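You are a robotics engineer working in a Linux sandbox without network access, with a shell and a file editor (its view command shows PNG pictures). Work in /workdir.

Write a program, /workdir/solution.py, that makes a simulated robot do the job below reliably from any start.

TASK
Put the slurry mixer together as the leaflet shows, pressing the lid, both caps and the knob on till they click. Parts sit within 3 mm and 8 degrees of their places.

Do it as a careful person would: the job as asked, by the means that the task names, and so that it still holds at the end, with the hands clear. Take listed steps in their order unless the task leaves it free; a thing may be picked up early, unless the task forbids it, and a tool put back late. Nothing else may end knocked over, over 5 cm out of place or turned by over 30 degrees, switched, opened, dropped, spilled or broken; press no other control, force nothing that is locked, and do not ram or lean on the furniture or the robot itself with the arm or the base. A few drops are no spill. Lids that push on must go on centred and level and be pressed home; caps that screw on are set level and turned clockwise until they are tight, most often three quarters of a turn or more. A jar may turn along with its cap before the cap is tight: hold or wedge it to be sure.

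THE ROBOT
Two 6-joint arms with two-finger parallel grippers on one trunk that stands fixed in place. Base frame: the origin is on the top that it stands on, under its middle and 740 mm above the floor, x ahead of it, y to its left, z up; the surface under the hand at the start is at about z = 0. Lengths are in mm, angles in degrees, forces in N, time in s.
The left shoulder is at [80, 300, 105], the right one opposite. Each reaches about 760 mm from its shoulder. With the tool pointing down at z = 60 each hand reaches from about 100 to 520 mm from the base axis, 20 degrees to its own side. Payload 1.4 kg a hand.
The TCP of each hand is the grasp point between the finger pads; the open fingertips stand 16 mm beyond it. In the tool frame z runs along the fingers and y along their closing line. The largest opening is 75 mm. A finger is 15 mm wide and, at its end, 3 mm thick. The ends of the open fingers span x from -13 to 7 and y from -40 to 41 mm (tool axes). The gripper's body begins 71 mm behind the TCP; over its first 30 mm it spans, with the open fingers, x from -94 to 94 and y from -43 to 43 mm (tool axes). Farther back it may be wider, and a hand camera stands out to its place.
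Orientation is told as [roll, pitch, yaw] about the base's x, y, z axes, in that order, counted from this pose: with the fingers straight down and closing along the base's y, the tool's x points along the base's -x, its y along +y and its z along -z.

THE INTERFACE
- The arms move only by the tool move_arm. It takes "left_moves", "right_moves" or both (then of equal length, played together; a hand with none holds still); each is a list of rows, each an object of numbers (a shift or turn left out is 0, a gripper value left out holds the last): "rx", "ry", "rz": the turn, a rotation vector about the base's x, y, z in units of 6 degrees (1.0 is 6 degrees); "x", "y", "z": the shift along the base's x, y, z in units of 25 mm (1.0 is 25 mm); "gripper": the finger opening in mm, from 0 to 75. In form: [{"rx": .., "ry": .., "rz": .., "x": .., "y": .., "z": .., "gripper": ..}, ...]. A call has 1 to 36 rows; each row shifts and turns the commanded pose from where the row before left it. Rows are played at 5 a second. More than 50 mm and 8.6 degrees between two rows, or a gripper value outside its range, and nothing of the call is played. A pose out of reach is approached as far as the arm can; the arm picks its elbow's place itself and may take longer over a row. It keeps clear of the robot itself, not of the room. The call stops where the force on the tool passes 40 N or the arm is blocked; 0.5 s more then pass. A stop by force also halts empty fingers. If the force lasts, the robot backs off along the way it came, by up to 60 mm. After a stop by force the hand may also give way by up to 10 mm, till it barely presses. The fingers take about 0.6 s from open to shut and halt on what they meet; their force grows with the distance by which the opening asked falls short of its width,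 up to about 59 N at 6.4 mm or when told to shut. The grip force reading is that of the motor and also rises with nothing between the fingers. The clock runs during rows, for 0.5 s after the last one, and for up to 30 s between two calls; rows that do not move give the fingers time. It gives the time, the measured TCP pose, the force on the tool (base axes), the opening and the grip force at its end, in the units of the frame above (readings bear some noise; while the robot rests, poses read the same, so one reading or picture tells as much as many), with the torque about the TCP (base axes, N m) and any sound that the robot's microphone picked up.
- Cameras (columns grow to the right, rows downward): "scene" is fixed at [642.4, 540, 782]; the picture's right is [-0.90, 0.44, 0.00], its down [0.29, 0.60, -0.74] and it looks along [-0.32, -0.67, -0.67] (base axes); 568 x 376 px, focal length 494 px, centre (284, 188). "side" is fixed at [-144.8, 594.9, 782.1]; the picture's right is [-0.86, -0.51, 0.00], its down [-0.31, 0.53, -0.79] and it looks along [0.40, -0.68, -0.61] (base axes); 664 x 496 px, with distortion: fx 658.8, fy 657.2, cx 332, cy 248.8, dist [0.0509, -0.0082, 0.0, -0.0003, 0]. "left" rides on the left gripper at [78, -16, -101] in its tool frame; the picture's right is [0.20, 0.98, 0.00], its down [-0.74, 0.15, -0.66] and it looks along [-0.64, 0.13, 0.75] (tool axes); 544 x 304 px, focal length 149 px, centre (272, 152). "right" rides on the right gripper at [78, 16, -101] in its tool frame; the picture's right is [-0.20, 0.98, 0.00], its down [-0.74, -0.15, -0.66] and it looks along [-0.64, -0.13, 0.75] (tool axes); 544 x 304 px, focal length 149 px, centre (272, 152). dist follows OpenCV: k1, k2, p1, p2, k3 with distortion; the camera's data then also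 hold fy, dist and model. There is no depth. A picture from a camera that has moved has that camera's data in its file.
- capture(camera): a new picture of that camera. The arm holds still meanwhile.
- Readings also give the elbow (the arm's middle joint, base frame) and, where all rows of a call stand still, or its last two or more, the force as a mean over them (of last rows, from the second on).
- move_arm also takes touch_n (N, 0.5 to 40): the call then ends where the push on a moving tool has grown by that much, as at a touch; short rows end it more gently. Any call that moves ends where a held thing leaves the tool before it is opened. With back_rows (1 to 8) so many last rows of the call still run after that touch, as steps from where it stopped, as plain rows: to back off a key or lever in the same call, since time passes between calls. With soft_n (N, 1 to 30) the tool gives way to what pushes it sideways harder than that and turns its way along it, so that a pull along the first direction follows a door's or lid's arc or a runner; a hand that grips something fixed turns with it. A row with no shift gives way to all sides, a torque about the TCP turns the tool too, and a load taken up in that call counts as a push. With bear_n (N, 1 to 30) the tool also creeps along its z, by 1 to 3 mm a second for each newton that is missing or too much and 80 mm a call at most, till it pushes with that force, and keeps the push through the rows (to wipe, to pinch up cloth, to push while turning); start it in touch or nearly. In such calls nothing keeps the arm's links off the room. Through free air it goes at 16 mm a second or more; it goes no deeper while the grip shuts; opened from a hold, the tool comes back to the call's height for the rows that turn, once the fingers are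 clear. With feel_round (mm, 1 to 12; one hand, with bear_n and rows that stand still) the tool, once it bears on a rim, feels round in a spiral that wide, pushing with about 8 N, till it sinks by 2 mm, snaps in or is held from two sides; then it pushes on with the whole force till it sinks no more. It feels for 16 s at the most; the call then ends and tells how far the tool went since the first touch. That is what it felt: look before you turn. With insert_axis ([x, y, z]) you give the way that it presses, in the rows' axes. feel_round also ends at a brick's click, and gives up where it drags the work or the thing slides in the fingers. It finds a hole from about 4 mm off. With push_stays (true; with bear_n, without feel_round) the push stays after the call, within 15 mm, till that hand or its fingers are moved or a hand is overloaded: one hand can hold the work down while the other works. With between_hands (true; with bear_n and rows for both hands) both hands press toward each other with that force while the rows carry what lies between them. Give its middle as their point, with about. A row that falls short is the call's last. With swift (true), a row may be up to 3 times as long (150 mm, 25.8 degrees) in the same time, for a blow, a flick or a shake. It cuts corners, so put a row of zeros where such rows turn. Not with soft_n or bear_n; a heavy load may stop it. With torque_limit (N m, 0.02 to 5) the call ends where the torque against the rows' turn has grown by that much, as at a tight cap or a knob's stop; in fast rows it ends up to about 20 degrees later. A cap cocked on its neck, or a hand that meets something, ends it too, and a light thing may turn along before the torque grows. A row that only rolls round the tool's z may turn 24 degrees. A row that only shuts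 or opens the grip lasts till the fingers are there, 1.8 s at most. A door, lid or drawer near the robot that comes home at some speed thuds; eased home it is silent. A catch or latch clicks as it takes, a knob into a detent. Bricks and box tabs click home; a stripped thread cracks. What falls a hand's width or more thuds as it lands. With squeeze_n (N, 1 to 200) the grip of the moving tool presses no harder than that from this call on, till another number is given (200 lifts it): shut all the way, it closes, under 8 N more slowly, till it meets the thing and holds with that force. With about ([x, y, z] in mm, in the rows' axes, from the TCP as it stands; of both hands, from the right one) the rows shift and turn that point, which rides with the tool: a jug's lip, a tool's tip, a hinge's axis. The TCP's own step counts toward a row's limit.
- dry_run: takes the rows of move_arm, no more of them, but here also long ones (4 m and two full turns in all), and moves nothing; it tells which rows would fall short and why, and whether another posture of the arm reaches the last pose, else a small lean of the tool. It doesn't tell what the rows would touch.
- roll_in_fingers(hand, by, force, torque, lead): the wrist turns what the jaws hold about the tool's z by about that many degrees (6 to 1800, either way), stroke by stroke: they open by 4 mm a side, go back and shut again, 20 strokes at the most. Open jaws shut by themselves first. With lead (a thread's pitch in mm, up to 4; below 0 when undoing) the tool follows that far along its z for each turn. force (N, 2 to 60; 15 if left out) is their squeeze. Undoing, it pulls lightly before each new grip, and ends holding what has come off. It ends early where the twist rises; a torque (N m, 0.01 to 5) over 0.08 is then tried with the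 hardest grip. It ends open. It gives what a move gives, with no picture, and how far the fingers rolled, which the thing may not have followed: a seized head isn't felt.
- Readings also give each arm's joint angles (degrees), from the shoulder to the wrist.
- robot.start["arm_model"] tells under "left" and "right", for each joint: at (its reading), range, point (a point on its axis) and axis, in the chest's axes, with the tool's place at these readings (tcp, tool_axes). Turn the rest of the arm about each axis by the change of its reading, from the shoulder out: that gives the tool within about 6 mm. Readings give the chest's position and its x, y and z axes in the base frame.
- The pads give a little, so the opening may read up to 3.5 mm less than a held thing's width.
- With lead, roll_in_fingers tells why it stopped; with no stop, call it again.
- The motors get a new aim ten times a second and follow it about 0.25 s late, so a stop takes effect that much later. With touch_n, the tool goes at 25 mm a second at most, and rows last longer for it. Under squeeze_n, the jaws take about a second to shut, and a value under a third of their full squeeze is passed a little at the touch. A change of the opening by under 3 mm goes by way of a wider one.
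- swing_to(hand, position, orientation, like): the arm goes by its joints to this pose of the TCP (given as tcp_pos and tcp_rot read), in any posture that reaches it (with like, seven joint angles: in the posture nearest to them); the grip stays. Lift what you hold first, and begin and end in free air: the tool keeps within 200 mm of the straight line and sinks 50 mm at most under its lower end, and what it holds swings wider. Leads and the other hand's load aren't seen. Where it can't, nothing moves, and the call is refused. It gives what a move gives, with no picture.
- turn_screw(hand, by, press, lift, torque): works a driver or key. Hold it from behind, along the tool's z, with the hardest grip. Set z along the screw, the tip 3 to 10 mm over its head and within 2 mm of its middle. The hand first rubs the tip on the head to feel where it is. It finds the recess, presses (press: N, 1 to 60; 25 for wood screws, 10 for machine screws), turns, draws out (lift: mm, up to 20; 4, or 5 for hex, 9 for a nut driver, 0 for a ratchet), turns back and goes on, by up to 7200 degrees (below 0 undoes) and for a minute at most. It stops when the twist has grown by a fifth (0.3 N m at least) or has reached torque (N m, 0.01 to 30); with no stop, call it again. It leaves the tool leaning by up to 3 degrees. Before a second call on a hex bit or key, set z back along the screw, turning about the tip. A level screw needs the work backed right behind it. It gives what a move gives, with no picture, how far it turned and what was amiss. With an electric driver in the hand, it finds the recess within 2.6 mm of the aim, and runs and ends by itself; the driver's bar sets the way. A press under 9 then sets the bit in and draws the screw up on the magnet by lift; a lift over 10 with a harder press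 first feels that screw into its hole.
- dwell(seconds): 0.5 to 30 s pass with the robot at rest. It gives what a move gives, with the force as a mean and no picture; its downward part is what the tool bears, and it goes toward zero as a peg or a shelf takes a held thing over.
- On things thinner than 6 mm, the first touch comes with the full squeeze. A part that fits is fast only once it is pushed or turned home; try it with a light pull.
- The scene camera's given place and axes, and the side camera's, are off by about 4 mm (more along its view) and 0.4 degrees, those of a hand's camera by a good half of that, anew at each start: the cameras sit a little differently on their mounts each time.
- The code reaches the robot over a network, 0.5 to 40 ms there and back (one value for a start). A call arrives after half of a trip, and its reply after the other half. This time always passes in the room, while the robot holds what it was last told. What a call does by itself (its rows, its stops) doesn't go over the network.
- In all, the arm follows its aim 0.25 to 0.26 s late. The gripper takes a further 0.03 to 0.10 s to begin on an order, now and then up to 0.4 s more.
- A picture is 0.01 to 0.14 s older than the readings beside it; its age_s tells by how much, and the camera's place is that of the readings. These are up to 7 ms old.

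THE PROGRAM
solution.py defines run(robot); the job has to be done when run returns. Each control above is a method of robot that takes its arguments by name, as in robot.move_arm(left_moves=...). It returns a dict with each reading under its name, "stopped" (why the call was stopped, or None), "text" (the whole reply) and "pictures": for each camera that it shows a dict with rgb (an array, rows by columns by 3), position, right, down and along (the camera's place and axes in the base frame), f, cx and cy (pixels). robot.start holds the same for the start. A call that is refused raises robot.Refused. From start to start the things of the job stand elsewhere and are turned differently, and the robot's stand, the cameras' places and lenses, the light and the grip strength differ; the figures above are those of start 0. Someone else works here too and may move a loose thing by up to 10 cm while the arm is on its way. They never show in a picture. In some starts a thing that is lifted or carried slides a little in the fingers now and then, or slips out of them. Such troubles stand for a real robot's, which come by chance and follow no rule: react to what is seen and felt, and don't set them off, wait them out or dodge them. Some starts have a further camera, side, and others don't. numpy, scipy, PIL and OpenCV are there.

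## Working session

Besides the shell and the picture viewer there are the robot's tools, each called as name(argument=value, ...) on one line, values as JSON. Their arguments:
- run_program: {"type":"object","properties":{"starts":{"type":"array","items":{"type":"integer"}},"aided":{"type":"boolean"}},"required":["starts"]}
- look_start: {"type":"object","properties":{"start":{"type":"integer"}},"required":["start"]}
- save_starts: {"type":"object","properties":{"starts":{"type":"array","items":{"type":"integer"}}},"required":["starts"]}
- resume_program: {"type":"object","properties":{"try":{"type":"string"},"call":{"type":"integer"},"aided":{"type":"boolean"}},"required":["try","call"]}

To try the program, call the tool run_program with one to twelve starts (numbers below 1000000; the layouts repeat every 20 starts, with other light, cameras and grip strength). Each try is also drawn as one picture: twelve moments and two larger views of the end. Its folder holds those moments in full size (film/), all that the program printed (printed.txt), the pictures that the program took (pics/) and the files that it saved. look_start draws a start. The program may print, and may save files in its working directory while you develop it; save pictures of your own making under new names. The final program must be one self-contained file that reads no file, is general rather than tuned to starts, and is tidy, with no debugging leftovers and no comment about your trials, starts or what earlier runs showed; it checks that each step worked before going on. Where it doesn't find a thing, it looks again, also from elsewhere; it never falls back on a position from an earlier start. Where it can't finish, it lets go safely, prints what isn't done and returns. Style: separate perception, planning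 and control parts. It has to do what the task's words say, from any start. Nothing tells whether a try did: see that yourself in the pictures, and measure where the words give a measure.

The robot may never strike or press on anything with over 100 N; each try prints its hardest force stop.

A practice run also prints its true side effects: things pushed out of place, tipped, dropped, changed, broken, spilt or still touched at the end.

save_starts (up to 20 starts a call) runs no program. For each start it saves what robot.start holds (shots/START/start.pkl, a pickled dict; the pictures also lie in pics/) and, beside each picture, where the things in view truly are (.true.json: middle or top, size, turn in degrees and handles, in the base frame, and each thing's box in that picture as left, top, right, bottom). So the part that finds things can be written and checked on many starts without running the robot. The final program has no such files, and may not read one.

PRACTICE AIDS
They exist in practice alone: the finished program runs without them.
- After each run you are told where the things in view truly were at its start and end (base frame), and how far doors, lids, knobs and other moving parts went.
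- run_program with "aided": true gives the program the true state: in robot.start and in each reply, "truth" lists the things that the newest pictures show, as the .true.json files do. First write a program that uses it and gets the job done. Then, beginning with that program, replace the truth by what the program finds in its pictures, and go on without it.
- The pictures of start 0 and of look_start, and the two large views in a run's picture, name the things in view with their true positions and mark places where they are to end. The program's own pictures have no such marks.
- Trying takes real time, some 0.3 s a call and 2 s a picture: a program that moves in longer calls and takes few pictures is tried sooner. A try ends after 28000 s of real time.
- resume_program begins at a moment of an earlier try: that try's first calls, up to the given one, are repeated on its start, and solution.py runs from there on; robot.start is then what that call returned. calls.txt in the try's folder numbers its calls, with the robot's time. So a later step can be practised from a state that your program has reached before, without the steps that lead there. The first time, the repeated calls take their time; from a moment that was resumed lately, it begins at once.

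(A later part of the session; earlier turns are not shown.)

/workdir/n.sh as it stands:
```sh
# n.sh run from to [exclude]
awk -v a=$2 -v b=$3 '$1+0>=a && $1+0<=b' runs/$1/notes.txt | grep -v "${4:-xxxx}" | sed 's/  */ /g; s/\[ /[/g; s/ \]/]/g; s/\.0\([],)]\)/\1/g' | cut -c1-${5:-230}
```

```bash
cd /workdir && cp -r m bak/m3 && cat lib.py sn.py tr.py | head -120; ls runs | tail -20; grep -h " hold " runs/01[5-8]*/notes.txt | awk '{d=$4-$3; if (d>0.03 || $3<0.3) print}' | sed 's/  */ /g; s/\[ /[/g; s/ \]/]/g' | cut -c1-150
```

```text
import os;os.environ["OMP_NUM_THREADS"]=os.environ["OPENBLAS_NUM_THREADS"]="1"
import sys,glob,pickle,json,time
from mont import *
for f in sorted(glob.glob('/workdir/m/[a-y]_*.py')): exec(compile(open(f).read(),f,'exec'))
cv2.setNumThreads(1)
_note=print
def _snap(*a):pass
def _truth(*a):return ''
np.set_printoptions(precision=2,suppress=True,linewidth=200)
def start(s): return pickle.load(open(f'shots/{s}/start.pkl','rb'))
def truth(s): return json.load(open(f'shots/{s}/pics/000_scene.true.json'))['things']
def draw(v,things,s=3,box=None,hands=False):
    im=cv2.resize((255*(v.rgb[...,::-1]/255)**.8).astype('u1'),None,fx=s,fy=s,interpolation=cv2.INTER_CUBIC)
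    for t in things:
        for u in v.project(apply(t.frame(),v.outline(t,things)[0])): cv2.circle(im,tuple(((u+.5)*s-.5).round().astype(int).tolist()),1 if s>2 else 0,(0,0,255),-1)
    if hands:
        for sh,l in v.hands:
            for *_,c in sh.solids:
                uv=(v.project(apply(l.frame(),c)).clip(-3000,3000)+.5)*s
                cv2.polylines(im,[cv2.convexHull(uv.astype('i4'))],True,(0,255,0))
    if box is not None:
        c,r=box;u=np.clip(v.project(np.array(c,float)),r,v.size-r);x,y=((u-r)*s).astype(int);im=im[y:y+int(2*r*s),x:x+int(2*r*s)]
    return im
TK=[JUG,STAND,BEATER,SPACER,BEATER,BUSH,CRANK,LID,SHAFT_CAP,KNOB,SPOUT_CAP]
def tposes(T):
    out=[]
    for k,t in zip(TK,T):
        c=np.array(t['centre'])*[1,1,0]
        if k is JUG or k is CRANK: c=c-20*heading(t['yaw'])
        out.append((k,c,t['yaw']))
    return out
def logviews(run,n=99):
    L=pickle.load(open(run+'/log.pkl','rb'));S=L[0][2];A={h:ArmModel(S,h) for h in('left','right')};V=[]
    for name,kw,o in L[1:]:
        if name=='move_arm': A['left' if 'left_moves' in kw else 'right'].read(o)
        if name=='capture' and kw['camera'] in A and len(V)<n:
            h=kw['camera'];A[h].read_picture(o['pictures'][h]);V.append(View(A[h],o['pictures'][h],A['left' if h=='right' else 'right']))
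    return S,A,V
def rigid(P,Q):
    P=np.array(P)[:,:2];Q=np.array(Q)[:,:2];w=np.ones(len(P))
    for i in range(10):
        p=w@P/w.sum();q=w@Q/w.sum();a=np.angle(np.sum(w*((Q-q)@[1,1j])*np.conj((P-p)@[1,1j])));T=upright((*q,0),np.degrees(a))@pose((*-p,0))
        r=apply(T,np.c_[P,0*w])[:,:2]-Q;w=1/(1+norm(r,axis=1)**2)
    return T,r
class FakeRobot:
    def __init__(s,n): s.start=start(n)
def true_job(n):
    job=Job(FakeRobot(n));s=job.scene;T=truth(n)
    for k,c,y in tposes(T):
        s.things.append(Thing(k).put(upright(c,y),on_table(2,4)))
    s.homes=[t.position for t in s.things]
    s.things.append(Thing(SHAFT).put(pose(22*UP),on_table(1,1),s.the(STAND)))
    s.fence=max(apply(t.frame(), t.shape.samples[:, :3])[:, 0].max() for t in s.things) + 12
    for a in(s.left,s.right): a.posture=Posture(a,PARKED,0)
    return job
# sn.py run from to [radius scale cols]
from mont import *
import pickle
run=sys.argv[1];L=pickle.load(open(run+'/log.pkl','rb'));SN=pickle.load(open(run+'/snaps.pkl','rb'))[0]
sel=eval(sys.argv[2]);r,s,cols=(list(map(int,sys.argv[3:]))+[50,4,4][len(sys.argv)-3:])[:3]
ims=[];lab=[]
for n,c,P in SN:
    if not (sel[0]<=n<=sel[1] if isinstance(sel,tuple) else n in sel): continue
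    p=list(L[n][2]['pictures'].values())[0]['rgb']
    im=cv2.resize((255*(np.asarray(p)[...,::-1]/255)**.8).astype('u1'),None,fx=s,fy=s,interpolation=cv2.INTER_CUBIC)
    for k,U in enumerate(P):
        for u in U: cv2.circle(im,tuple(((u+.5)*s-.5).round().astype(int).tolist()),1 if s>2 else 0,[(0,0,255),(0,255,0),(255,0,255),(0,255,255)][k%4],-1)
    if r:
        u=np.clip(c,r,np.array([544,304])-r);x,y=((u-r)*s).astype(int);im=im[y:y+2*r*s,x:x+2*r*s]
    ims.append(im);lab.append(n)
mont(ims,'v/a.png',cols,1,lab)
from lib import *
L=pickle.load(open(sys.argv[1]+'/log.pkl','rb'));a,b=eval(sys.argv[3]);last=L[0][2]
for i,(name,kw,o) in enumerate(L):
    if 'right_tcp_pos' in o: last=o
    if a<=i<=b and name!='dry_run':
        T=[t for t in o.get('truth',[]) if t['name'].endswith(sys.argv[2])]
        print(i,name[:4],kw.get('camera') or [k[0] for k in kw],last['time'],last['right_tcp_pos'],last['right_gripper_width'],last['right_finger_force'],*[(t['centre'],t['yaw'],t['tilt'],t['foot_top_z'],(np.array(t['centre'])-last['right_tcp_pos']).round().tolist()) for t in T])
011_start0
012_start0
013_start0
014_start0
015_start0
016_start1
016_start2
016_start3
016_start4
016_start5
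016_start6
016_start7
016_start8
017_start2
018_start2
018_start3
018_start5
018_start6
018_start7
018_start8
141 hold 0.01 0.01 [0.43 -0.77 0.06 -0.09 -0.24 -0.1] [1.43 -0.7 -0.97 -0.08 0.33 -0.11] 18.20
144 hold 0.04 0.04 [1.06 1.5 0.7 0.24 -0.34 0.24] [0.51 -0.71 -1.34 -0.36 9.85 0.41] 18.20
146 hold 0.06 0.07 [0.19 0.31 -0.34 -0.39 -0.08 0.77] [-0.08 0.53 -4.51 -0.16 -12.89 0.47] 18.20
149 hold 0.03 0.04 [0.7 -1.66 0.16 -0.39 -0.09 -0.31] [3.82 -0.92 -3.81 -0.21 -1.88 -0.26] 18.20
202 hold 0.40 0.52 [0.61 0. -0.24 0.1 0.58 0.51] [4.1 0.73 -2.53 -0.49 9.01 -0.18] 16.50
230 hold 0.55 0.62 [0.02 0.18 -0.06 0.24 0.55 0.48] [0.35 0.01 -0.43 -0.05 3.63 0.51] 16.50
234 hold 0.55 0.59 [-0.2 0.12 0.23 0.09 -1.55 0.08] [-0.66 0.04 0.39 0.64 -4.42 0.02] 16.50
369 hold 0.53 0.64 [0.16 0.36 -0.1 0.04 -0.07 -0.02] [0.71 0.4 -0.71 0.32 4.27 -0.18] 20.00
647 hold 0.58 0.68 [0.34 0.35 -1.47 0.25 -1.98 -0.17] [1.39 0.56 -3.43 -0.14 6.63 0.1] 21.00
654 hold 0.66 0.70 [-0.14 -0.24 2.09 0.12 -3.26 -0.12] [-0.91 -0.33 2.06 0.97 -8.69 -0.77] 21.00
60 hold 0.58 0.61 [-0.33 0.04 0.04 -0.67 0.97 -0.89] [-0.61 0.01 -0.02 -0.99 2.04 -1.15] 7.40
127 hold 0.68 0.75 [-0.01 0.01 0.4 0.24 0.49 0.38] [0.68 0.06 -0.48 -0.53 4.11 0.59] 16.70
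300 hold 0.29 0.29 [0.26 -0.42 -0.49 -0.23 -1.3 -0.02] [-1.3 -0.44 1.08 -0.4 -4.53 -0.21] 19.70
318 hold 0.43 0.51 [-0.39 0.9 0.63 -0.23 1.27 0.15] [-0.86 0.16 2.14 0.28 5.67 0.27] 19.70
321 hold 0.30 0.37 [-0.42 0.44 -0.79 -0.59 -0.44 0.21] [-0.22 0.28 -0.86 -1.01 -6.49 -0.1] 19.70
54 hold 0.48 0.61 [0.04 -0.98 -0.32 2.13 -0.99 1.82] [15.06 0.09 11.23 2.07 1.63 2.74] 7.20
61 hold 0.44 0.55 [-2.51 -0.38 1.61 0.72 1.38 1.61] [-0.33 -0.19 5.23 -2.07 1.24 -2.39] 7.20
318 hold 0.58 0.61 [0.33 -0.37 -1.18 0.01 0.04 -0.] [1.88 -0.09 -3.25 -0.02 2.32 0.01] 19.70
321 hold 0.34 0.40 [0.13 0.05 -0.31 0.49 -0.28 -0.23] [2.39 0.58 -3.56 0.34 5.42 -0.18] 19.70
325 hold 0.36 0.47 [-1.18 -0.02 4.36 0.83 0.99 -0.46] [-3.48 -0.95 5.84 1.18 -4.72 -0.7] 19.70
472 hold 0.58 0.66 [0.69 -0.62 -0.61 0.32 -0.84 -0.32] [3.5 0.13 -5.81 0.37 6.19 -0.36] 21.10
479 hold 0.43 0.60 [-0.94 -0.15 2.28 0.6 0.01 -0.74] [-3.38 -0.67 6.55 1.13 -5.84 -1.27] 21.10
54 hold 0.53 0.56 [0.55 0.83 -0.32 2.3 -0.19 2.3] [0.51 0.12 14.38 1.84 -4.85 1.65] 7.30
57 hold 0.62 0.65 [-0.02 -0.15 0.24 1. 0.15 2.11] [-0.11 -0.4 3.89 0.92 -0.83 1.71] 7.40
135 hold 0.46 0.58 [0.03 0.02 0.11 -0.06 0.61 0.17] [-0. -0.14 -0.38 -0.4 10.19 0.02] 16.30
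139 hold 0.46 0.50 [0.27 0.25 -0.42 0.52 -2.24 0.21] [-0.2 0.45 0.75 -0.85 -8.41 0.57] 16.30
268 hold 0.70 0.75 [-0.29 0.46 0.62 0.69 2.07 0.19] [-3.18 -0.6 4.81 0.6 1.89 0.16] 19.70
337 hold 0.52 0.61 [0.04 0.71 -0.7 -0.27 -0.23 -0.61] [-8.97 -0.16 0.34 0.76 -17.87 -0.79] 23.40
341 hold 0.63 0.70 [-1.39 -0.28 -0.05 0.25 -0.41 0.27] [-5.12 -0.6 5.61 0.12 -1.09 -0.37] 23.30
364 hold 0.16 0.17 [-0.28 -0.21 0.62 -0.05 0.41 -0.75] [-0.89 -0.27 1.31 -0.17 -0.87 -0.38] 23.90
435 hold 0.26 0.31 [0.14 0.14 0.11 0.13 -0.59 -1.88] [-0.56 0. 1.33 0.02 4.2 0.29] 20.60
498 hold 0.73 0.81 [0.03 0.77 -0.91 1.3 1.39 -0.6] [-2.26 0.12 2.05 0.61 1.94 -0.3] 19.80
501 hold 0.44 0.57 [0.37 0.8 -0.41 1.01 -1.06 -0.52] [0.38 0.42 -0.34 0.44 -3.41 -0.25] 19.80
532 hold 0.14 0.58 [0.16 0.41 0.09 0.48 -0.22 -0.13] [-4.18 0.7 -9.09 -0.39 6.83 0.32] 19.70
53 hold 0.57 0.60 [-0.45 -0.01 -0.67 1.99 -1.66 1.18] [-0.33 -0.4 2.77 1.9 -2.17 1.] 7.40
247 hold 0.53 0.66 [0.14 0.28 -0.75 0.26 -0.37 -0.12] [0.38 0.35 -1.13 0.5 3.76 -0.25] 20.00
290 hold 0.26 0.27 [0.66 -0.09 -0.88 0.81 0.43 -0.75] [-2.16 -0.44 1.72 -0.15 -2.8 0.44] 23.90
396 hold 0.72 0.78 [-0.02 0.67 -0.7 1.67 0.5 -0.79] [-0.64 0.16 -0.16 0.8 2.87 -0.41] 19.60
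399 hold 0.61 0.65 [0.89 0.22 -0.39 0.2 -1.77 -0.14] [-0.58 0.34 1.25 0.51 1.24 -0.27] 19.60
403 hold 0.56 0.64 [-2. 0.68 1.83 0.15 0.86 -0.05] [-1.97 0.31 1.91 0.25 1.51 -0.09] 19.60
431 hold 0.45 0.49 [0.28 0.47 -0.41 -0.27 -0.48 0.13] [0.88 0.53 -0.71 -0.06 2.96 0.03] 21.00
434 hold 0.46 0.67 [0.04 -0.01 -0.47 1.17 -0.64 -0.53] [1.74 0.39 -2.08 -0.08 9.21 -0.01] 21.00
438 hold 0.31 0.48 [0.11 -0.13 0.98 2.27 0.34 -1.49] [-5.05 -0.87 4.26 2.21 -7.59 -1.15] 21.00
```

```bash
cd /workdir && grep -n "SAVE\|SETBACK\|TEXT\|grasp" runs/018_start2/notes.txt | sed 's/  */ /g' | cut -c1-260 | head -70
```

```text
15:44 SAVE 0 cpu 63
16:44 grasp shaft 47.08 True tilt 40 [36. 27. 75. 42. 98. 11.] [ 17. 7. 102. 36. 86. -5.]
40:77 SAVE 1 cpu 65
41:77 grasp beater 45.23 True tilt 30 [ 53. -14. 141. 29. 82. -14.] [ 22. 18. 99. 40. 104. 26.]
67:114 SAVE 2 cpu 68
68:114 grasp spacer 18.83 False tilt 0 [ 25. -27. 150. 61. 91. 28.] [ 14. 10. 119. 56. 91. 74.]
70:117 grasp spacer 18.30 False tilt 0 [ 27. -26. 150. 61. 91. 22.] [ 14. 11. 117. 56. 91. 67.]
78:127 TEXT right hand out of reach, approached as far as the arm can: row 4 (row 4: the arm would meet the robot's body; short by 4.0 mm and 1.0 degrees)
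79:127 SETBACK the right arm fell short
80:129 grasp spacer 17.62 True tilt -30 [ 29. 11. 133. 71. 88. 5.] [ 35. 24. 97. 55. 119. -106.]
92:144 SETBACK the left hand finds no place to watch from
95:153 grasp spacer 47.12 True tilt 25 [ 20. -6. 137. 29. 86. -9.] [17. 21. 92. 47. 86. -9.]
98:156 SETBACK it is not where it was
113:187 grasp spacer 22.71 True tilt -25 [ -7. -8. 148. 65. 75. 37.] [ 4. 22. 97. 55. 68. 114.]
115:190 grasp spacer 21.46 True tilt -30 [ 28. 11. 133. 71. 87. 6.] [ 34. 24. 98. 54. 119. -107.]
126:206 SETBACK the way is out of the arm's reach
129:218 grasp spacer 45.61 True tilt 25 [ 54. -7. 138. 31. 81. -20.] [ 17. 21. 91. 49. 82. -18.]
153:252 SAVE 3 cpu 83
154:252 grasp beater 44.19 True tilt 30 [ 49. 28. 91. 43. 112. 43.] [ 21. 17. 92. 48. 103. 24.]
188:298 SAVE 4 cpu 87
189:298 grasp lid 48.75 True tilt 30 [ -3. 12. 116. 27. 86. -8.] [19. 15. 88. 52. 96. 9.]
232:351 TEXT heard: snap
235:356 SAVE 5 cpu 93
236:356 grasp spout cap 48.75 True tilt 25 [ 56. 20. 107. 33. 89. -2.] [19. 28. 68. 63. 91. 2.]
262:390 TEXT heard: snap
265:395 SAVE 6 cpu 96
266:395 grasp bush 49.33 True tilt 30 [ 36. -1. 131. 25. 92. 3.] [18. 15. 85. 54. 88. -3.]
308:448 SAVE 7 cpu 101
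309:448 grasp crank 24.94 False tilt 20 [ 2. 7. 121. 61. 71. -104.] [ 61. 2. 126. 51. 110. 75.]
320:467 grasp crank 20.77 True tilt 50 [ 35. 4. 133. 43. 41. -83.] [ 4. 23. 77. 70. 42. -70.]
335:488 SETBACK the way is out of the arm's reach
338:499 grasp crank 2.49 False tilt 20 [ 53. 1. 128. 46. 73. -61.] [ 53. 2. 127. 49. 71. -70.]
346:515 grasp crank 37.86 True tilt 35 [ 20. -5. 137. 38. 123. 64.] [ 26. 22. 73. 71. 121. 57.]
360:537 grasp crank 39.79 True tilt 40 [ 23. -6. 139. 35. 128. 65.] [ 28. 20. 78. 66. 126. 57.]
368:553 grasp crank 39.78 True tilt 40 [ 23. -6. 139. 35. 128. 65.] [ 28. 20. 78. 66. 126. 57.]
401:597 SAVE 8 cpu 112
402:597 grasp shaft cap 45.97 True tilt 25 [ 45. -0. 129. 52. 115. 83.] [18. 21. 70. 68. 90. -0.]
427:629 TEXT heard: snap
430:634 SAVE 9 cpu 115
431:634 grasp knob 47.06 True tilt 35 [ 30. -21. 150. 21. 91. 2.] [ 29. 13. 83. 58. 109. 29.]
459:670 TEXT heard: snap
```

```bash
cd /workdir && python3 tr.py runs/018_start8 knob 426,470 | cut -c1-190; sh n.sh 018_start8 420 480 settle 200; python3 sn.py runs/018_start8 "[431,437,438,441,442,455,456,459,460]" 40 5 4
```

```text
426 move ['r'] 999.5 [245.2, 29.6, 39.7] 37.6 0.0 ([239.0, 48.0, 14.0], -177.0, 0, [0.0, 28.0], [-6.0, 18.0, -26.0])
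427 capt right 999.5 [245.2, 29.6, 39.7] 37.6 0.0 ([239.0, 48.0, 14.0], -177.0, 0, [0.0, 28.0], [-6.0, 18.0, -26.0])
428 move ['r'] 1002.9 [244.3, 29.3, 24.4] 37.6 0.1 ([239.0, 48.0, 14.0], -177.0, 0, [0.0, 28.0], [-5.0, 19.0, -10.0])
429 move ['r', 's'] 1004.6 [244.2, 29.4, 24.5] 21.0 36.6 ([239.0, 48.0, 14.0], -177.0, 0, [0.0, 28.0], [-5.0, 19.0, -10.0])
430 move ['r'] 1008.4 [244.4, 29.2, 74.6] 21.0 36.4 ([239.0, 48.0, 64.0], -177.0, 0, [50.0, 78.0], [-5.0, 19.0, -11.0])
431 capt right 1008.4 [244.4, 29.2, 74.6] 21.0 36.4 ([239.0, 48.0, 64.0], -177.0, 0, [50.0, 78.0], [-5.0, 19.0, -11.0])
433 move ['r'] 1014.1 [379.9, -112.8, 213.7] 21.0 36.4 ([382.0, -100.0, 205.0], 147.0, 1, [191.0, 219.0], [2.0, 13.0, -9.0])
434 capt right 1014.1 [379.9, -112.8, 213.7] 21.0 36.4 ([382.0, -100.0, 205.0], 147.0, 1, [191.0, 219.0], [2.0, 13.0, -9.0])
436 move ['l'] 1020.2 [379.5, -112.5, 213.5] 21.0 36.2 ([382.0, -100.0, 205.0], 147.0, 1, [191.0, 219.0], [2.0, 12.0, -8.0])
437 capt left 1020.2 [379.5, -112.5, 213.5] 21.0 36.2 ([382.0, -100.0, 205.0], 147.0, 1, [191.0, 219.0], [2.0, 12.0, -8.0])
438 capt right 1020.2 [379.5, -112.5, 213.5] 21.0 36.2 ([382.0, -100.0, 205.0], 147.0, 1, [191.0, 219.0], [2.0, 12.0, -8.0])
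439 move ['r'] 1024.4 [377.1, -114.0, 189.7] 21.0 36.7 ([379.0, -101.0, 181.0], 147.0, 3, [166.0, 196.0], [2.0, 13.0, -9.0])
440 capt left 1024.4 [377.1, -114.0, 189.7] 21.0 36.7 ([379.0, -101.0, 181.0], 147.0, 3, [166.0, 196.0], [2.0, 13.0, -9.0])
441 capt right 1024.4 [377.1, -114.0, 189.7] 21.0 36.7 ([379.0, -101.0, 181.0], 147.0, 3, [166.0, 196.0], [2.0, 13.0, -9.0])
442 move ['r'] 1027.6 [377.8, -114.5, 184.4] 21.0 36.5 ([380.0, -102.0, 177.0], 147.0, 3, [162.0, 191.0], [2.0, 12.0, -7.0])
443 move ['r'] 1035.0 [377.1, -114.8, 185.9] 21.0 36.1 ([379.0, -102.0, 178.0], 147.0, 3, [163.0, 193.0], [2.0, 13.0, -8.0])
444 capt left 1035.0 [377.1, -114.8, 185.9] 21.0 36.1 ([379.0, -102.0, 178.0], 147.0, 3, [163.0, 193.0], [2.0, 13.0, -8.0])
445 capt right 1035.0 [377.1, -114.8, 185.9] 21.0 36.1 ([379.0, -102.0, 178.0], 147.0, 3, [163.0, 193.0], [2.0, 13.0, -8.0])
446 move ['r'] 1041.0 [378.0, -113.9, 167.1] 21.0 36.1 ([380.0, -101.0, 160.0], 147.0, 4, [145.0, 175.0], [2.0, 13.0, -7.0])
447 capt left 1041.0 [378.0, -113.9, 167.1] 21.0 36.1 ([380.0, -101.0, 160.0], 147.0, 4, [145.0, 175.0], [2.0, 13.0, -7.0])
448 capt right 1041.0 [378.0, -113.9, 167.1] 21.0 36.1 ([380.0, -101.0, 160.0], 147.0, 4, [145.0, 175.0], [2.0, 13.0, -7.0])
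449 move ['r'] 1043.8 [377.8, -115.1, 166.1] 21.0 35.6 ([380.0, -101.0, 159.0], 147.0, 4, [144.0, 174.0], [2.0, 14.0, -7.0])
450 move ['r'] 1046.2 [378.8, -115.0, 162.9] 21.1 36.0 ([381.0, -100.0, 157.0], 147.0, 3, [142.0, 171.0], [2.0, 15.0, -6.0])
451 move ['r'] 1048.5 [378.8, -115.5, 160.2] 21.1 36.8 ([381.0, -100.0, 155.0], 147.0, 6, [140.0, 171.0], [2.0, 16.0, -5.0])
452 move ['r'] 1050.8 [378.9, -115.7, 156.2] 21.2 37.9 ([383.0, -100.0, 154.0], 148.0, 10, [137.0, 170.0], [4.0, 16.0, -2.0])
453 move ['r'] 1053.2 [381.7, -116.3, 151.7] 21.2 37.7 ([385.0, -100.0, 153.0], 149.0, 14, [136.0, 171.0], [3.0, 16.0, 1.0])
454 move ['r'] 1055.5 [384.6, -111.5, 160.5] 21.2 37.2 ([386.0, -100.0, 155.0], 149.0, 13, [138.0, 172.0], [1.0, 12.0, -6.0])
455 capt left 1055.5 [384.6, -111.5, 160.5] 21.2 37.2 ([386.0, -100.0, 155.0], 149.0, 13, [138.0, 172.0], [1.0, 12.0, -6.0])
456 capt right 1055.5 [384.6, -111.5, 160.5] 21.2 37.2 ([386.0, -100.0, 155.0], 149.0, 13, [138.0, 172.0], [1.0, 12.0, -6.0])
457 move ['r'] 1059.9 [387.6, -112.4, 161.9] 21.2 37.2 ([389.0, -101.0, 156.0], 146.0, 12, [139.0, 173.0], [1.0, 11.0, -6.0])
458 capt left 1059.9 [387.6, -112.4, 161.9] 21.2 37.2 ([389.0, -101.0, 156.0], 146.0, 12, [139.0, 173.0], [1.0, 11.0, -6.0])
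459 capt right 1059.9 [387.6, -112.4, 161.9] 21.2 37.2 ([389.0, -101.0, 156.0], 146.0, 12, [139.0, 173.0], [1.0, 11.0, -6.0])
460 move ['r', 's'] 1062.0 [387.6, -112.3, 162.0] 30.2 0.0 ([385.0, -104.0, 160.0], 144.0, 1, [145.0, 174.0], [-3.0, 8.0, -2.0])
461 move ['r'] 1065.4 [388.0, -112.9, 199.2] 30.2 0.0 ([385.0, -104.0, 160.0], 144.0, 1, [145.0, 174.0], [-3.0, 9.0, -39.0])
463 move ['l'] 1071.0 [388.0, -112.9, 199.3] 30.2 0.1 ([385.0, -104.0, 160.0], 144.0, 1, [145.0, 174.0], [-3.0, 9.0, -39.0])
465 move ['r'] 1075.1 [312.3, -300.4, 252.9] 30.2 0.0 ([385.0, -104.0, 160.0], 144.0, 1, [145.0, 174.0], [73.0, 196.0, -93.0])
420 placed shaft cap [([369, -142, 158], 159, 0, [150, 166])] [([374, -123, 55], 75, 0, [0, 110])]
422 SAVE 9 cpu 94
422 grasp knob 49.46 True tilt 25 [60. 17. 109. 33. 88. -3.] [31. 12. 82. 65. 91. 3.]
425 confirm knob 0.75 [0.51 1.38 -0. 0. -0. 0.]
426 down [0.42 0.49 1.05 0.09 0.07 -0.16]
427 confirm knob 0.63 [0.15 0.22 -0. 0. -0. -0.]
428 down [-0.51 -0.17 0.71 0.04 -0.01 -0.1]
429 grip 21.00
431 hold 0.45 0.49 [0.28 0.47 -0.41 -0.27 -0.48 0.13] [0.88 0.53 -0.71 -0.06 2.96 0.03] 21.00
434 hold 0.46 0.67 [0.04 -0.01 -0.47 1.17 -0.64 -0.53] [1.74 0.39 -2.08 -0.08 9.21 -0.01] 21.00
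434 watch lid 0.67 [0.06 0.01 -0.01 0.12 0.03 0.57] jug 0.59 [-0.35 0.71 -0.49 -0. 0.15 -0.6] crank 0.60 [-0.08 -0.14 0.13 0.25 3.14 1.08] shaft 0.00 [-0.03 -0.04 -0.02 -0.04 0.27 8.8] knob 0.63 [-0.4
438 hold 0.31 0.48 [0.11 -0.13 0.98 2.27 0.34 -1.49] [-5.05 -0.87 4.26 2.21 -7.59 -1.15] 21.00
438 watch lid 0.56 [0.12 0. -0.34 -0.06 -0.01 0.4] jug 0.54 [-0.07 -0.04 -0.24 0.04 0.06 0.18] crank 0.38 [-0.11 -0.15 0.1 0.44 1.91 1.38] shaft 0.00 [0. -0.05 -0.02 -0.08 0.15 8.9] knob 0.55 [-0.37 -
441 watch lid 0.61 [0.11 -0.01 -0.04 0.06 0.19 -0.27] jug 0.56 [0.04 -0.56 0.1 0.14 0.06 -0.1] crank 0.37 [-0.16 -0.12 0.14 0.27 2.42 1.6] shaft 0.00 [-0.08 -0.03 -0.06 0.12 0.18 8.66] knob 0.56 [-0.2
441 lined [0.29 0.79 6.15] miss [0.57 0.35 -1.84 -0.11 0.24 -0.08]
445 watch lid 0.66 [0.1 0.06 0.2 0.04 -0.26 -0.19] jug 0.58 [-0.1 -0.2 -0.04 -0.12 0.14 0.29] crank 0.48 [-0.1 -0.12 0.11 -0.36 1.75 1.] shaft 0.00 [0.05 -0.25 -0.06 0.01 0.2 9.25] knob 0.59 [-0.55 -0
445 lined [-0.64 0.4 3.09] miss [-0.01 0.04 0.07 0.09 -0.06 0.06]
446 in [1.3 -0.46 -14.69] [1.1, 0.7, 2.2]
448 watch lid 0.66 [-0.06 0.08 0.22 0.4 -0.6 0.6] jug 0.58 [0.18 0.47 0.5 0.05 -0.2 -0.35] crank 0.40 [-0.09 -0.1 0.11 0.06 0.83 2.4] shaft 0.30 [0.03 -0.37 0.05 -0.41 0.06 9.63] knob 0.59 [0.05 -0.32
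448 seen [0.57 -2.27 -16.13] [([380, -101, 160], 147, 4, [145, 175])]
449 press 8 [0.4, 1.2, 5.8] 0
450 press 14 [0.3, 2.2, 10] 0
451 press 20 [0.4, 1.1, 17] 0
452 press 26 [1.5, 1.1, 21] 0
453 TEXT heard: snap
453 press 32 [2.2, 2.4, 24.7] 1
456 watch lid 0.63 [0.08 0.01 -0.27 0.19 -0.25 0.51] jug 0.49 [-0.02 -0.34 0.26 0.05 -0.01 0.32] crank 0.21 [-0.19 0.17 -0.42 -0.21 0.16 1.58] shaft 0.00 [0.07 -0.13 0.13 -0.36 -0.73 9.71] knob 0.34 [
456 amiss -3.04 [([377, -122, 149], 72, 13, [130, 167])] [([374, -123, 55], 75, 0, [0, 110])]
459 watch lid 0.60 [0.01 0.03 -0.1 0.12 -0.35 0.51] jug 0.64 [0.38 -0.51 0.03 -0.04 0.08 -0.22] crank 0.21 [-0.1 0.07 -0.06 -0.03 0.87 1.12] shaft 0.00 [0.02 -0.16 0.17 -0.16 -0.67 11.15] knob 0.35 [-
459 amiss -0.98 [([379, -122, 150], 68, 12, [132, 167])] [([374, -123, 55], 75, 0, [0, 111])]
461 placed knob [([385, -104, 160], 144, 1, [145, 174])] [([374, -123, 55], 75, 0, [0, 110])]
465 END cpu 99
```

View /workdir/v/a.png

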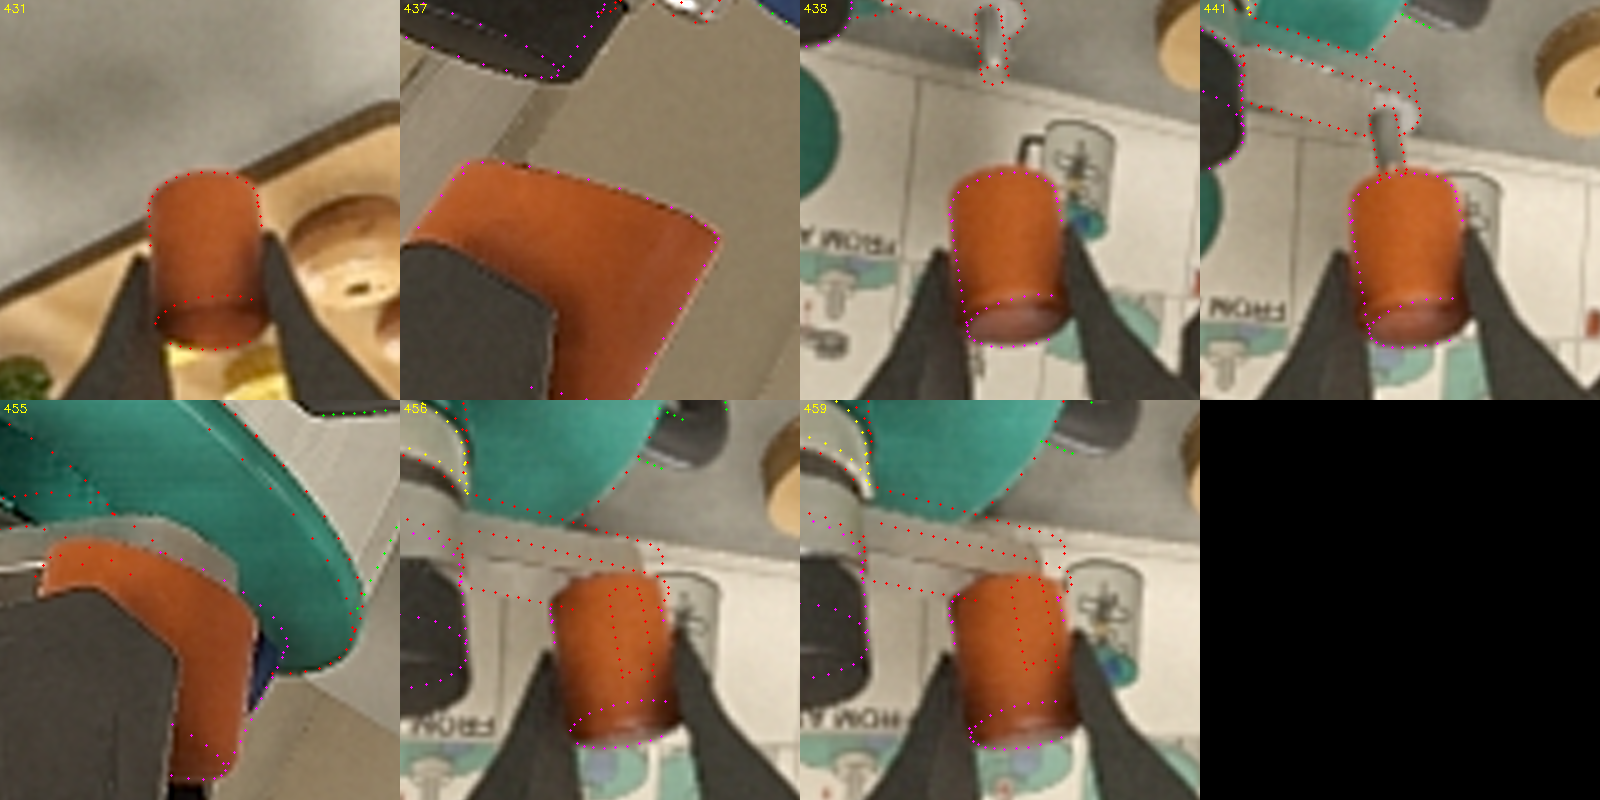

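```bash
cd /workdir && for r in runs/01[4-8]_*; do echo -n "$r: "; awk '/ grasp /{p=$3 ($3=="spout"||($3=="shaft"&&$4=="cap")?"cap":"")} / press /{last[p]=$3 "/" $NF} /heard/{h[p]=1} END{for(k in h) printf "%s=%s ", k, last[k]; for (k in last) if(!(k in h)) printf "%s=NO ", k; print ""}' $r/notes.txt; done; for r in 018_start2 018_start5 016_start4; do grep -A14 "lined" runs/$r/notes.txt | tail -16 | grep -v "watch\|settle" | sed 's/  */ /g' | cut -c1-170; done
```

```text
runs/014_start0: lid=20/1 spoutcap=20/1 
runs/015_start0: shaftcap=14/1 knob=8/1 
runs/016_start1: lid=20/1 
runs/016_start2: 
runs/016_start3: 
runs/016_start4: lid=20/1 spoutcap=14/1 
runs/016_start5: 
runs/016_start6: 
runs/016_start7: 
runs/016_start8: 
runs/017_start2: 
runs/018_start2: shaftcap=14/1 lid=20/1 spoutcap=14/1 knob= 
runs/018_start3: lid=26/1 
runs/018_start5: shaftcap=14/1 lid=20/1 spoutcap=14/1 knob=8/1 
runs/018_start6: 
runs/018_start7: lid=20/1 spoutcap=14/1 shaftcap=NO 
runs/018_start8: shaftcap=14/1 lid=20/1 spoutcap=14/1 knob=32/1 
666 lined [-0.06 -1.07 3.99] miss [-0.13 -0.52 1.02 0.09 -0.25 -0.09]
669 lined [-1. -2. 3.75] miss [ 0.09 -0.23 0.56 0.04 -0.1 0.01]
670 TEXT heard: snap
670 in [ -0.74 -1.26 -15.09] [-2.0, -2.2, -0.4]
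672 seen [ -0.43 -0.09 -15.71] [([428.0, -131.0, 160.0], -161.0, 2, [146.0, 175.0])]
675 amiss -5.34 [([439.0, -150.0, 150.0], 120.0, 0, [138.0, 162.0])] [([440.0, -149.0, 55.0], 114.0, 0, [0.0, 110.0])]
678 amiss 0.20 [([441.0, -149.0, 151.0], 115.0, 1, [138.0, 163.0])] [([440.0, -149.0, 55.0], 114.0, 0, [0.0, 110.0])]
680 placed knob [([431.0, -129.0, 160.0], -166.0, 1, [145.0, 174.0])] [([440.0, -149.0, 55.0], 114.0, 0, [0.0, 110.0])]
684 END cpu 120
488 lined [-0.9 -1.06 2.34] miss [-0.45 0.24 -0.82 0.18 0.15 -0.02]
493 lined [-0.18 0.36 3.28] miss [ 0.51 0.08 0.35 0.07 0.03 -0.04]
494 in [ -0.67 1.25 -17.53] [-0.3, -0.7, 0.3]
496 seen [ -0.4 1.54 -15.58] [([359.0, -247.0, 160.0], 69.0, 2, [145.0, 174.0])]
497 TEXT heard: snap
497 press 8 [-0.8, 0.8, 6.9] 1
500 amiss -0.72 [([358.0, -224.0, 150.0], -93.0, 3, [136.0, 163.0])] [([357.0, -224.0, 55.0], -94.0, 0, [0.0, 110.0])]
502 placed knob [([357.0, -246.0, 160.0], 69.0, 1, [145.0, 174.0])] [([357.0, -224.0, 55.0], -94.0, 0, [0.0, 110.0])]
506 END cpu 108
306 lined [0.55 0.78 2.59] miss [ 0.61 -0.2 -0.54 -0.02 0.1 0.23]
307 in [ -0.19 -0.44 -12.58] miss [-0.73 0.07 5.33 0.39 -0.62 -0.13] [-1.7, -2.1, 0.5]
309 seen [ 0.05 -0.06 -12. ] [([449.0, -118.0, 127.0], -97.0, 2, [115.0, 139.0])]
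313 placed bush 0.63 [([449.0, -118.0, 126.0], -97.0, 0, [115.0, 138.0])] [([445.0, -138.0, 55.0], -100.0, 0, [0.0, 110.0])]
315 SAVE 7 cpu 73
315 grasp crank 19.45 21.76 tilt 35 [ 29. -9. 139. 61. 126. 106.] [ 19. 22. 71. 66. 64. -54.]
318 confirm crank 0.44 [-1.57 2.11 0. -0. -0. -0.64]
319 down [ 0.55 -0.88 0.19 -0.37 -0.69 0.01]
320 confirm crank 0.40 [0.04 0. 0. 0. 0. 0.44]
320 confirm crank 0.40 [ 0.04 -0.02 0. 0. 0. 0.48]
320 CRASH Traceback (most recent call last):
 File "solution.py", line 1533, in run
 try: _run(_REC)
```

```bash
cd /workdir && grep " sits " runs/018*/notes.txt | sed 's/runs.018_start//; s/.notes.txt//; s/  */ /g; s/\[ /[/g; s/ \]/]/g; s/ 0\./ ./g' | cut -c1-90 | sort -k3,3 -s | paste - - | column -t -s$'\t' | cut -c1-190
```

```text
bash: column: command not found
```

```bash
cd /workdir && grep " sits " runs/018*/notes.txt | sed 's/runs.018_start//; s/.notes.txt//; s/  */ /g; s/\[ /[/g; s/ \]/]/g; s/0\././g; s/ sits//' | cut -c1-90 | sort -k2,2 -s 
```

```text
2:112 beater .28 [.21 .2 .17 .12 .08 .08 .1 .09] .10
2:296 beater .50 [.46 .46 .36 .28 .24 .24 .21 .19] .24
3:113 beater .29 [.29 .24 .2 .19 .18 .17 .15 .13] .18
3:186 beater .50 [.5 .44 .34 .28 .25 .24 .2 .16] .25
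5:149 beater .34 [.25 .22 .18 .16 .14 .13 .12 .1] .14
5:254 beater .52 [.36 .42 .28 .24 .21 .19 .14 .12] .21
6:142 beater .38 [.22 .2 .16 .13 .11 .1 .09 .08] .11
6:226 beater .29 [.16 .19 .22 .25 .2 .17 .22 .22] .22
6:230 beater .33 [.15 .14 .16 .19 .21 .15 .14 .13] .21
6:234 beater .30 [.12 .09 .09 .13 .16 .09 .08 .09] .16
7:117 beater .26 [.2 .17 .13 .11 .1 .09 .07 .04] .10
7:121 beater .27 [.16 .12 .07 .07 .07 .06 .04 .02] .07
7:186 beater .48 [.48 .45 .37 .27 .21 .2 .2 .2] .21
8:115 beater .27 [.19 .16 .1 .09 .09 .08 .07 .06] .09
8:119 beater .36 [.22 .16 .09 .08 .11 .09 .05 .04] .11
8:187 beater .49 [.49 .43 .3 .26 .25 .23 .17 .14] .25
2:446 bush .66 [.66 .47 .3 .29 .23 .2 .16 .13] .23
5:386 bush .51 [.51 .44 .29 .18 .11 .12 .1 .1] .15
7:417 bush .61 [.61 .53 .3 .19 .14 .14 .12 .12] .15
8:329 bush .67 [.67 .54 .19 .1 .08 .08 .06 .06] .09
2:595 crank .53 [.53 .41 .22 .11 .12 .14 .12 .11] .14
5:422 crank .30 [.3 .27 .22 .18 .18 .17 .13 .12] .18
7:484 crank .71 [.71 .58 .42 .29 .25 .28 .34 .27] .34
8:384 crank .36 [.36 .28 .16 .11 .11 .12 .1 .1] .12
2:75 shaft .52 [.52 .5 .47 .45 .42 .41 .39 .38] .42
3:76 shaft .45 [.45 .43 .39 .38 .37 .35 .35 .34] .37
5:77 shaft .54 [.54 .52 .49 .49 .49 .47 .44 .45] .49
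6:106 shaft .51 [.51 .48 .46 .45 .43 .42 .43 .41] .43
7:81 shaft .35 [.35 .36 .32 .3 .29 .29 .3 .28] .30
8:75 shaft .58 [.58 .56 .52 .51 .5 .48 .48 .48] .50
2:250 spacer .60 [.6 .55 .45 .35 .28 .24 .21 .2] .28
3:149 spacer .71 [.71 .63 .51 .4 .32 .26 .22 .2] .32
5:182 spacer .60 [.6 .53 .4 .28 .2 .14 .13 .11] .20
6:191 spacer .34 [.34 .45 .54 .53 .46 .35 .26 .2] .46
7:153 spacer .52 [.3 .26 .2 .14 .11 .08 .07 .07] .11
8:153 spacer .59 [.42 .37 .29 .23 .18 .15 .13 .12] .18
```

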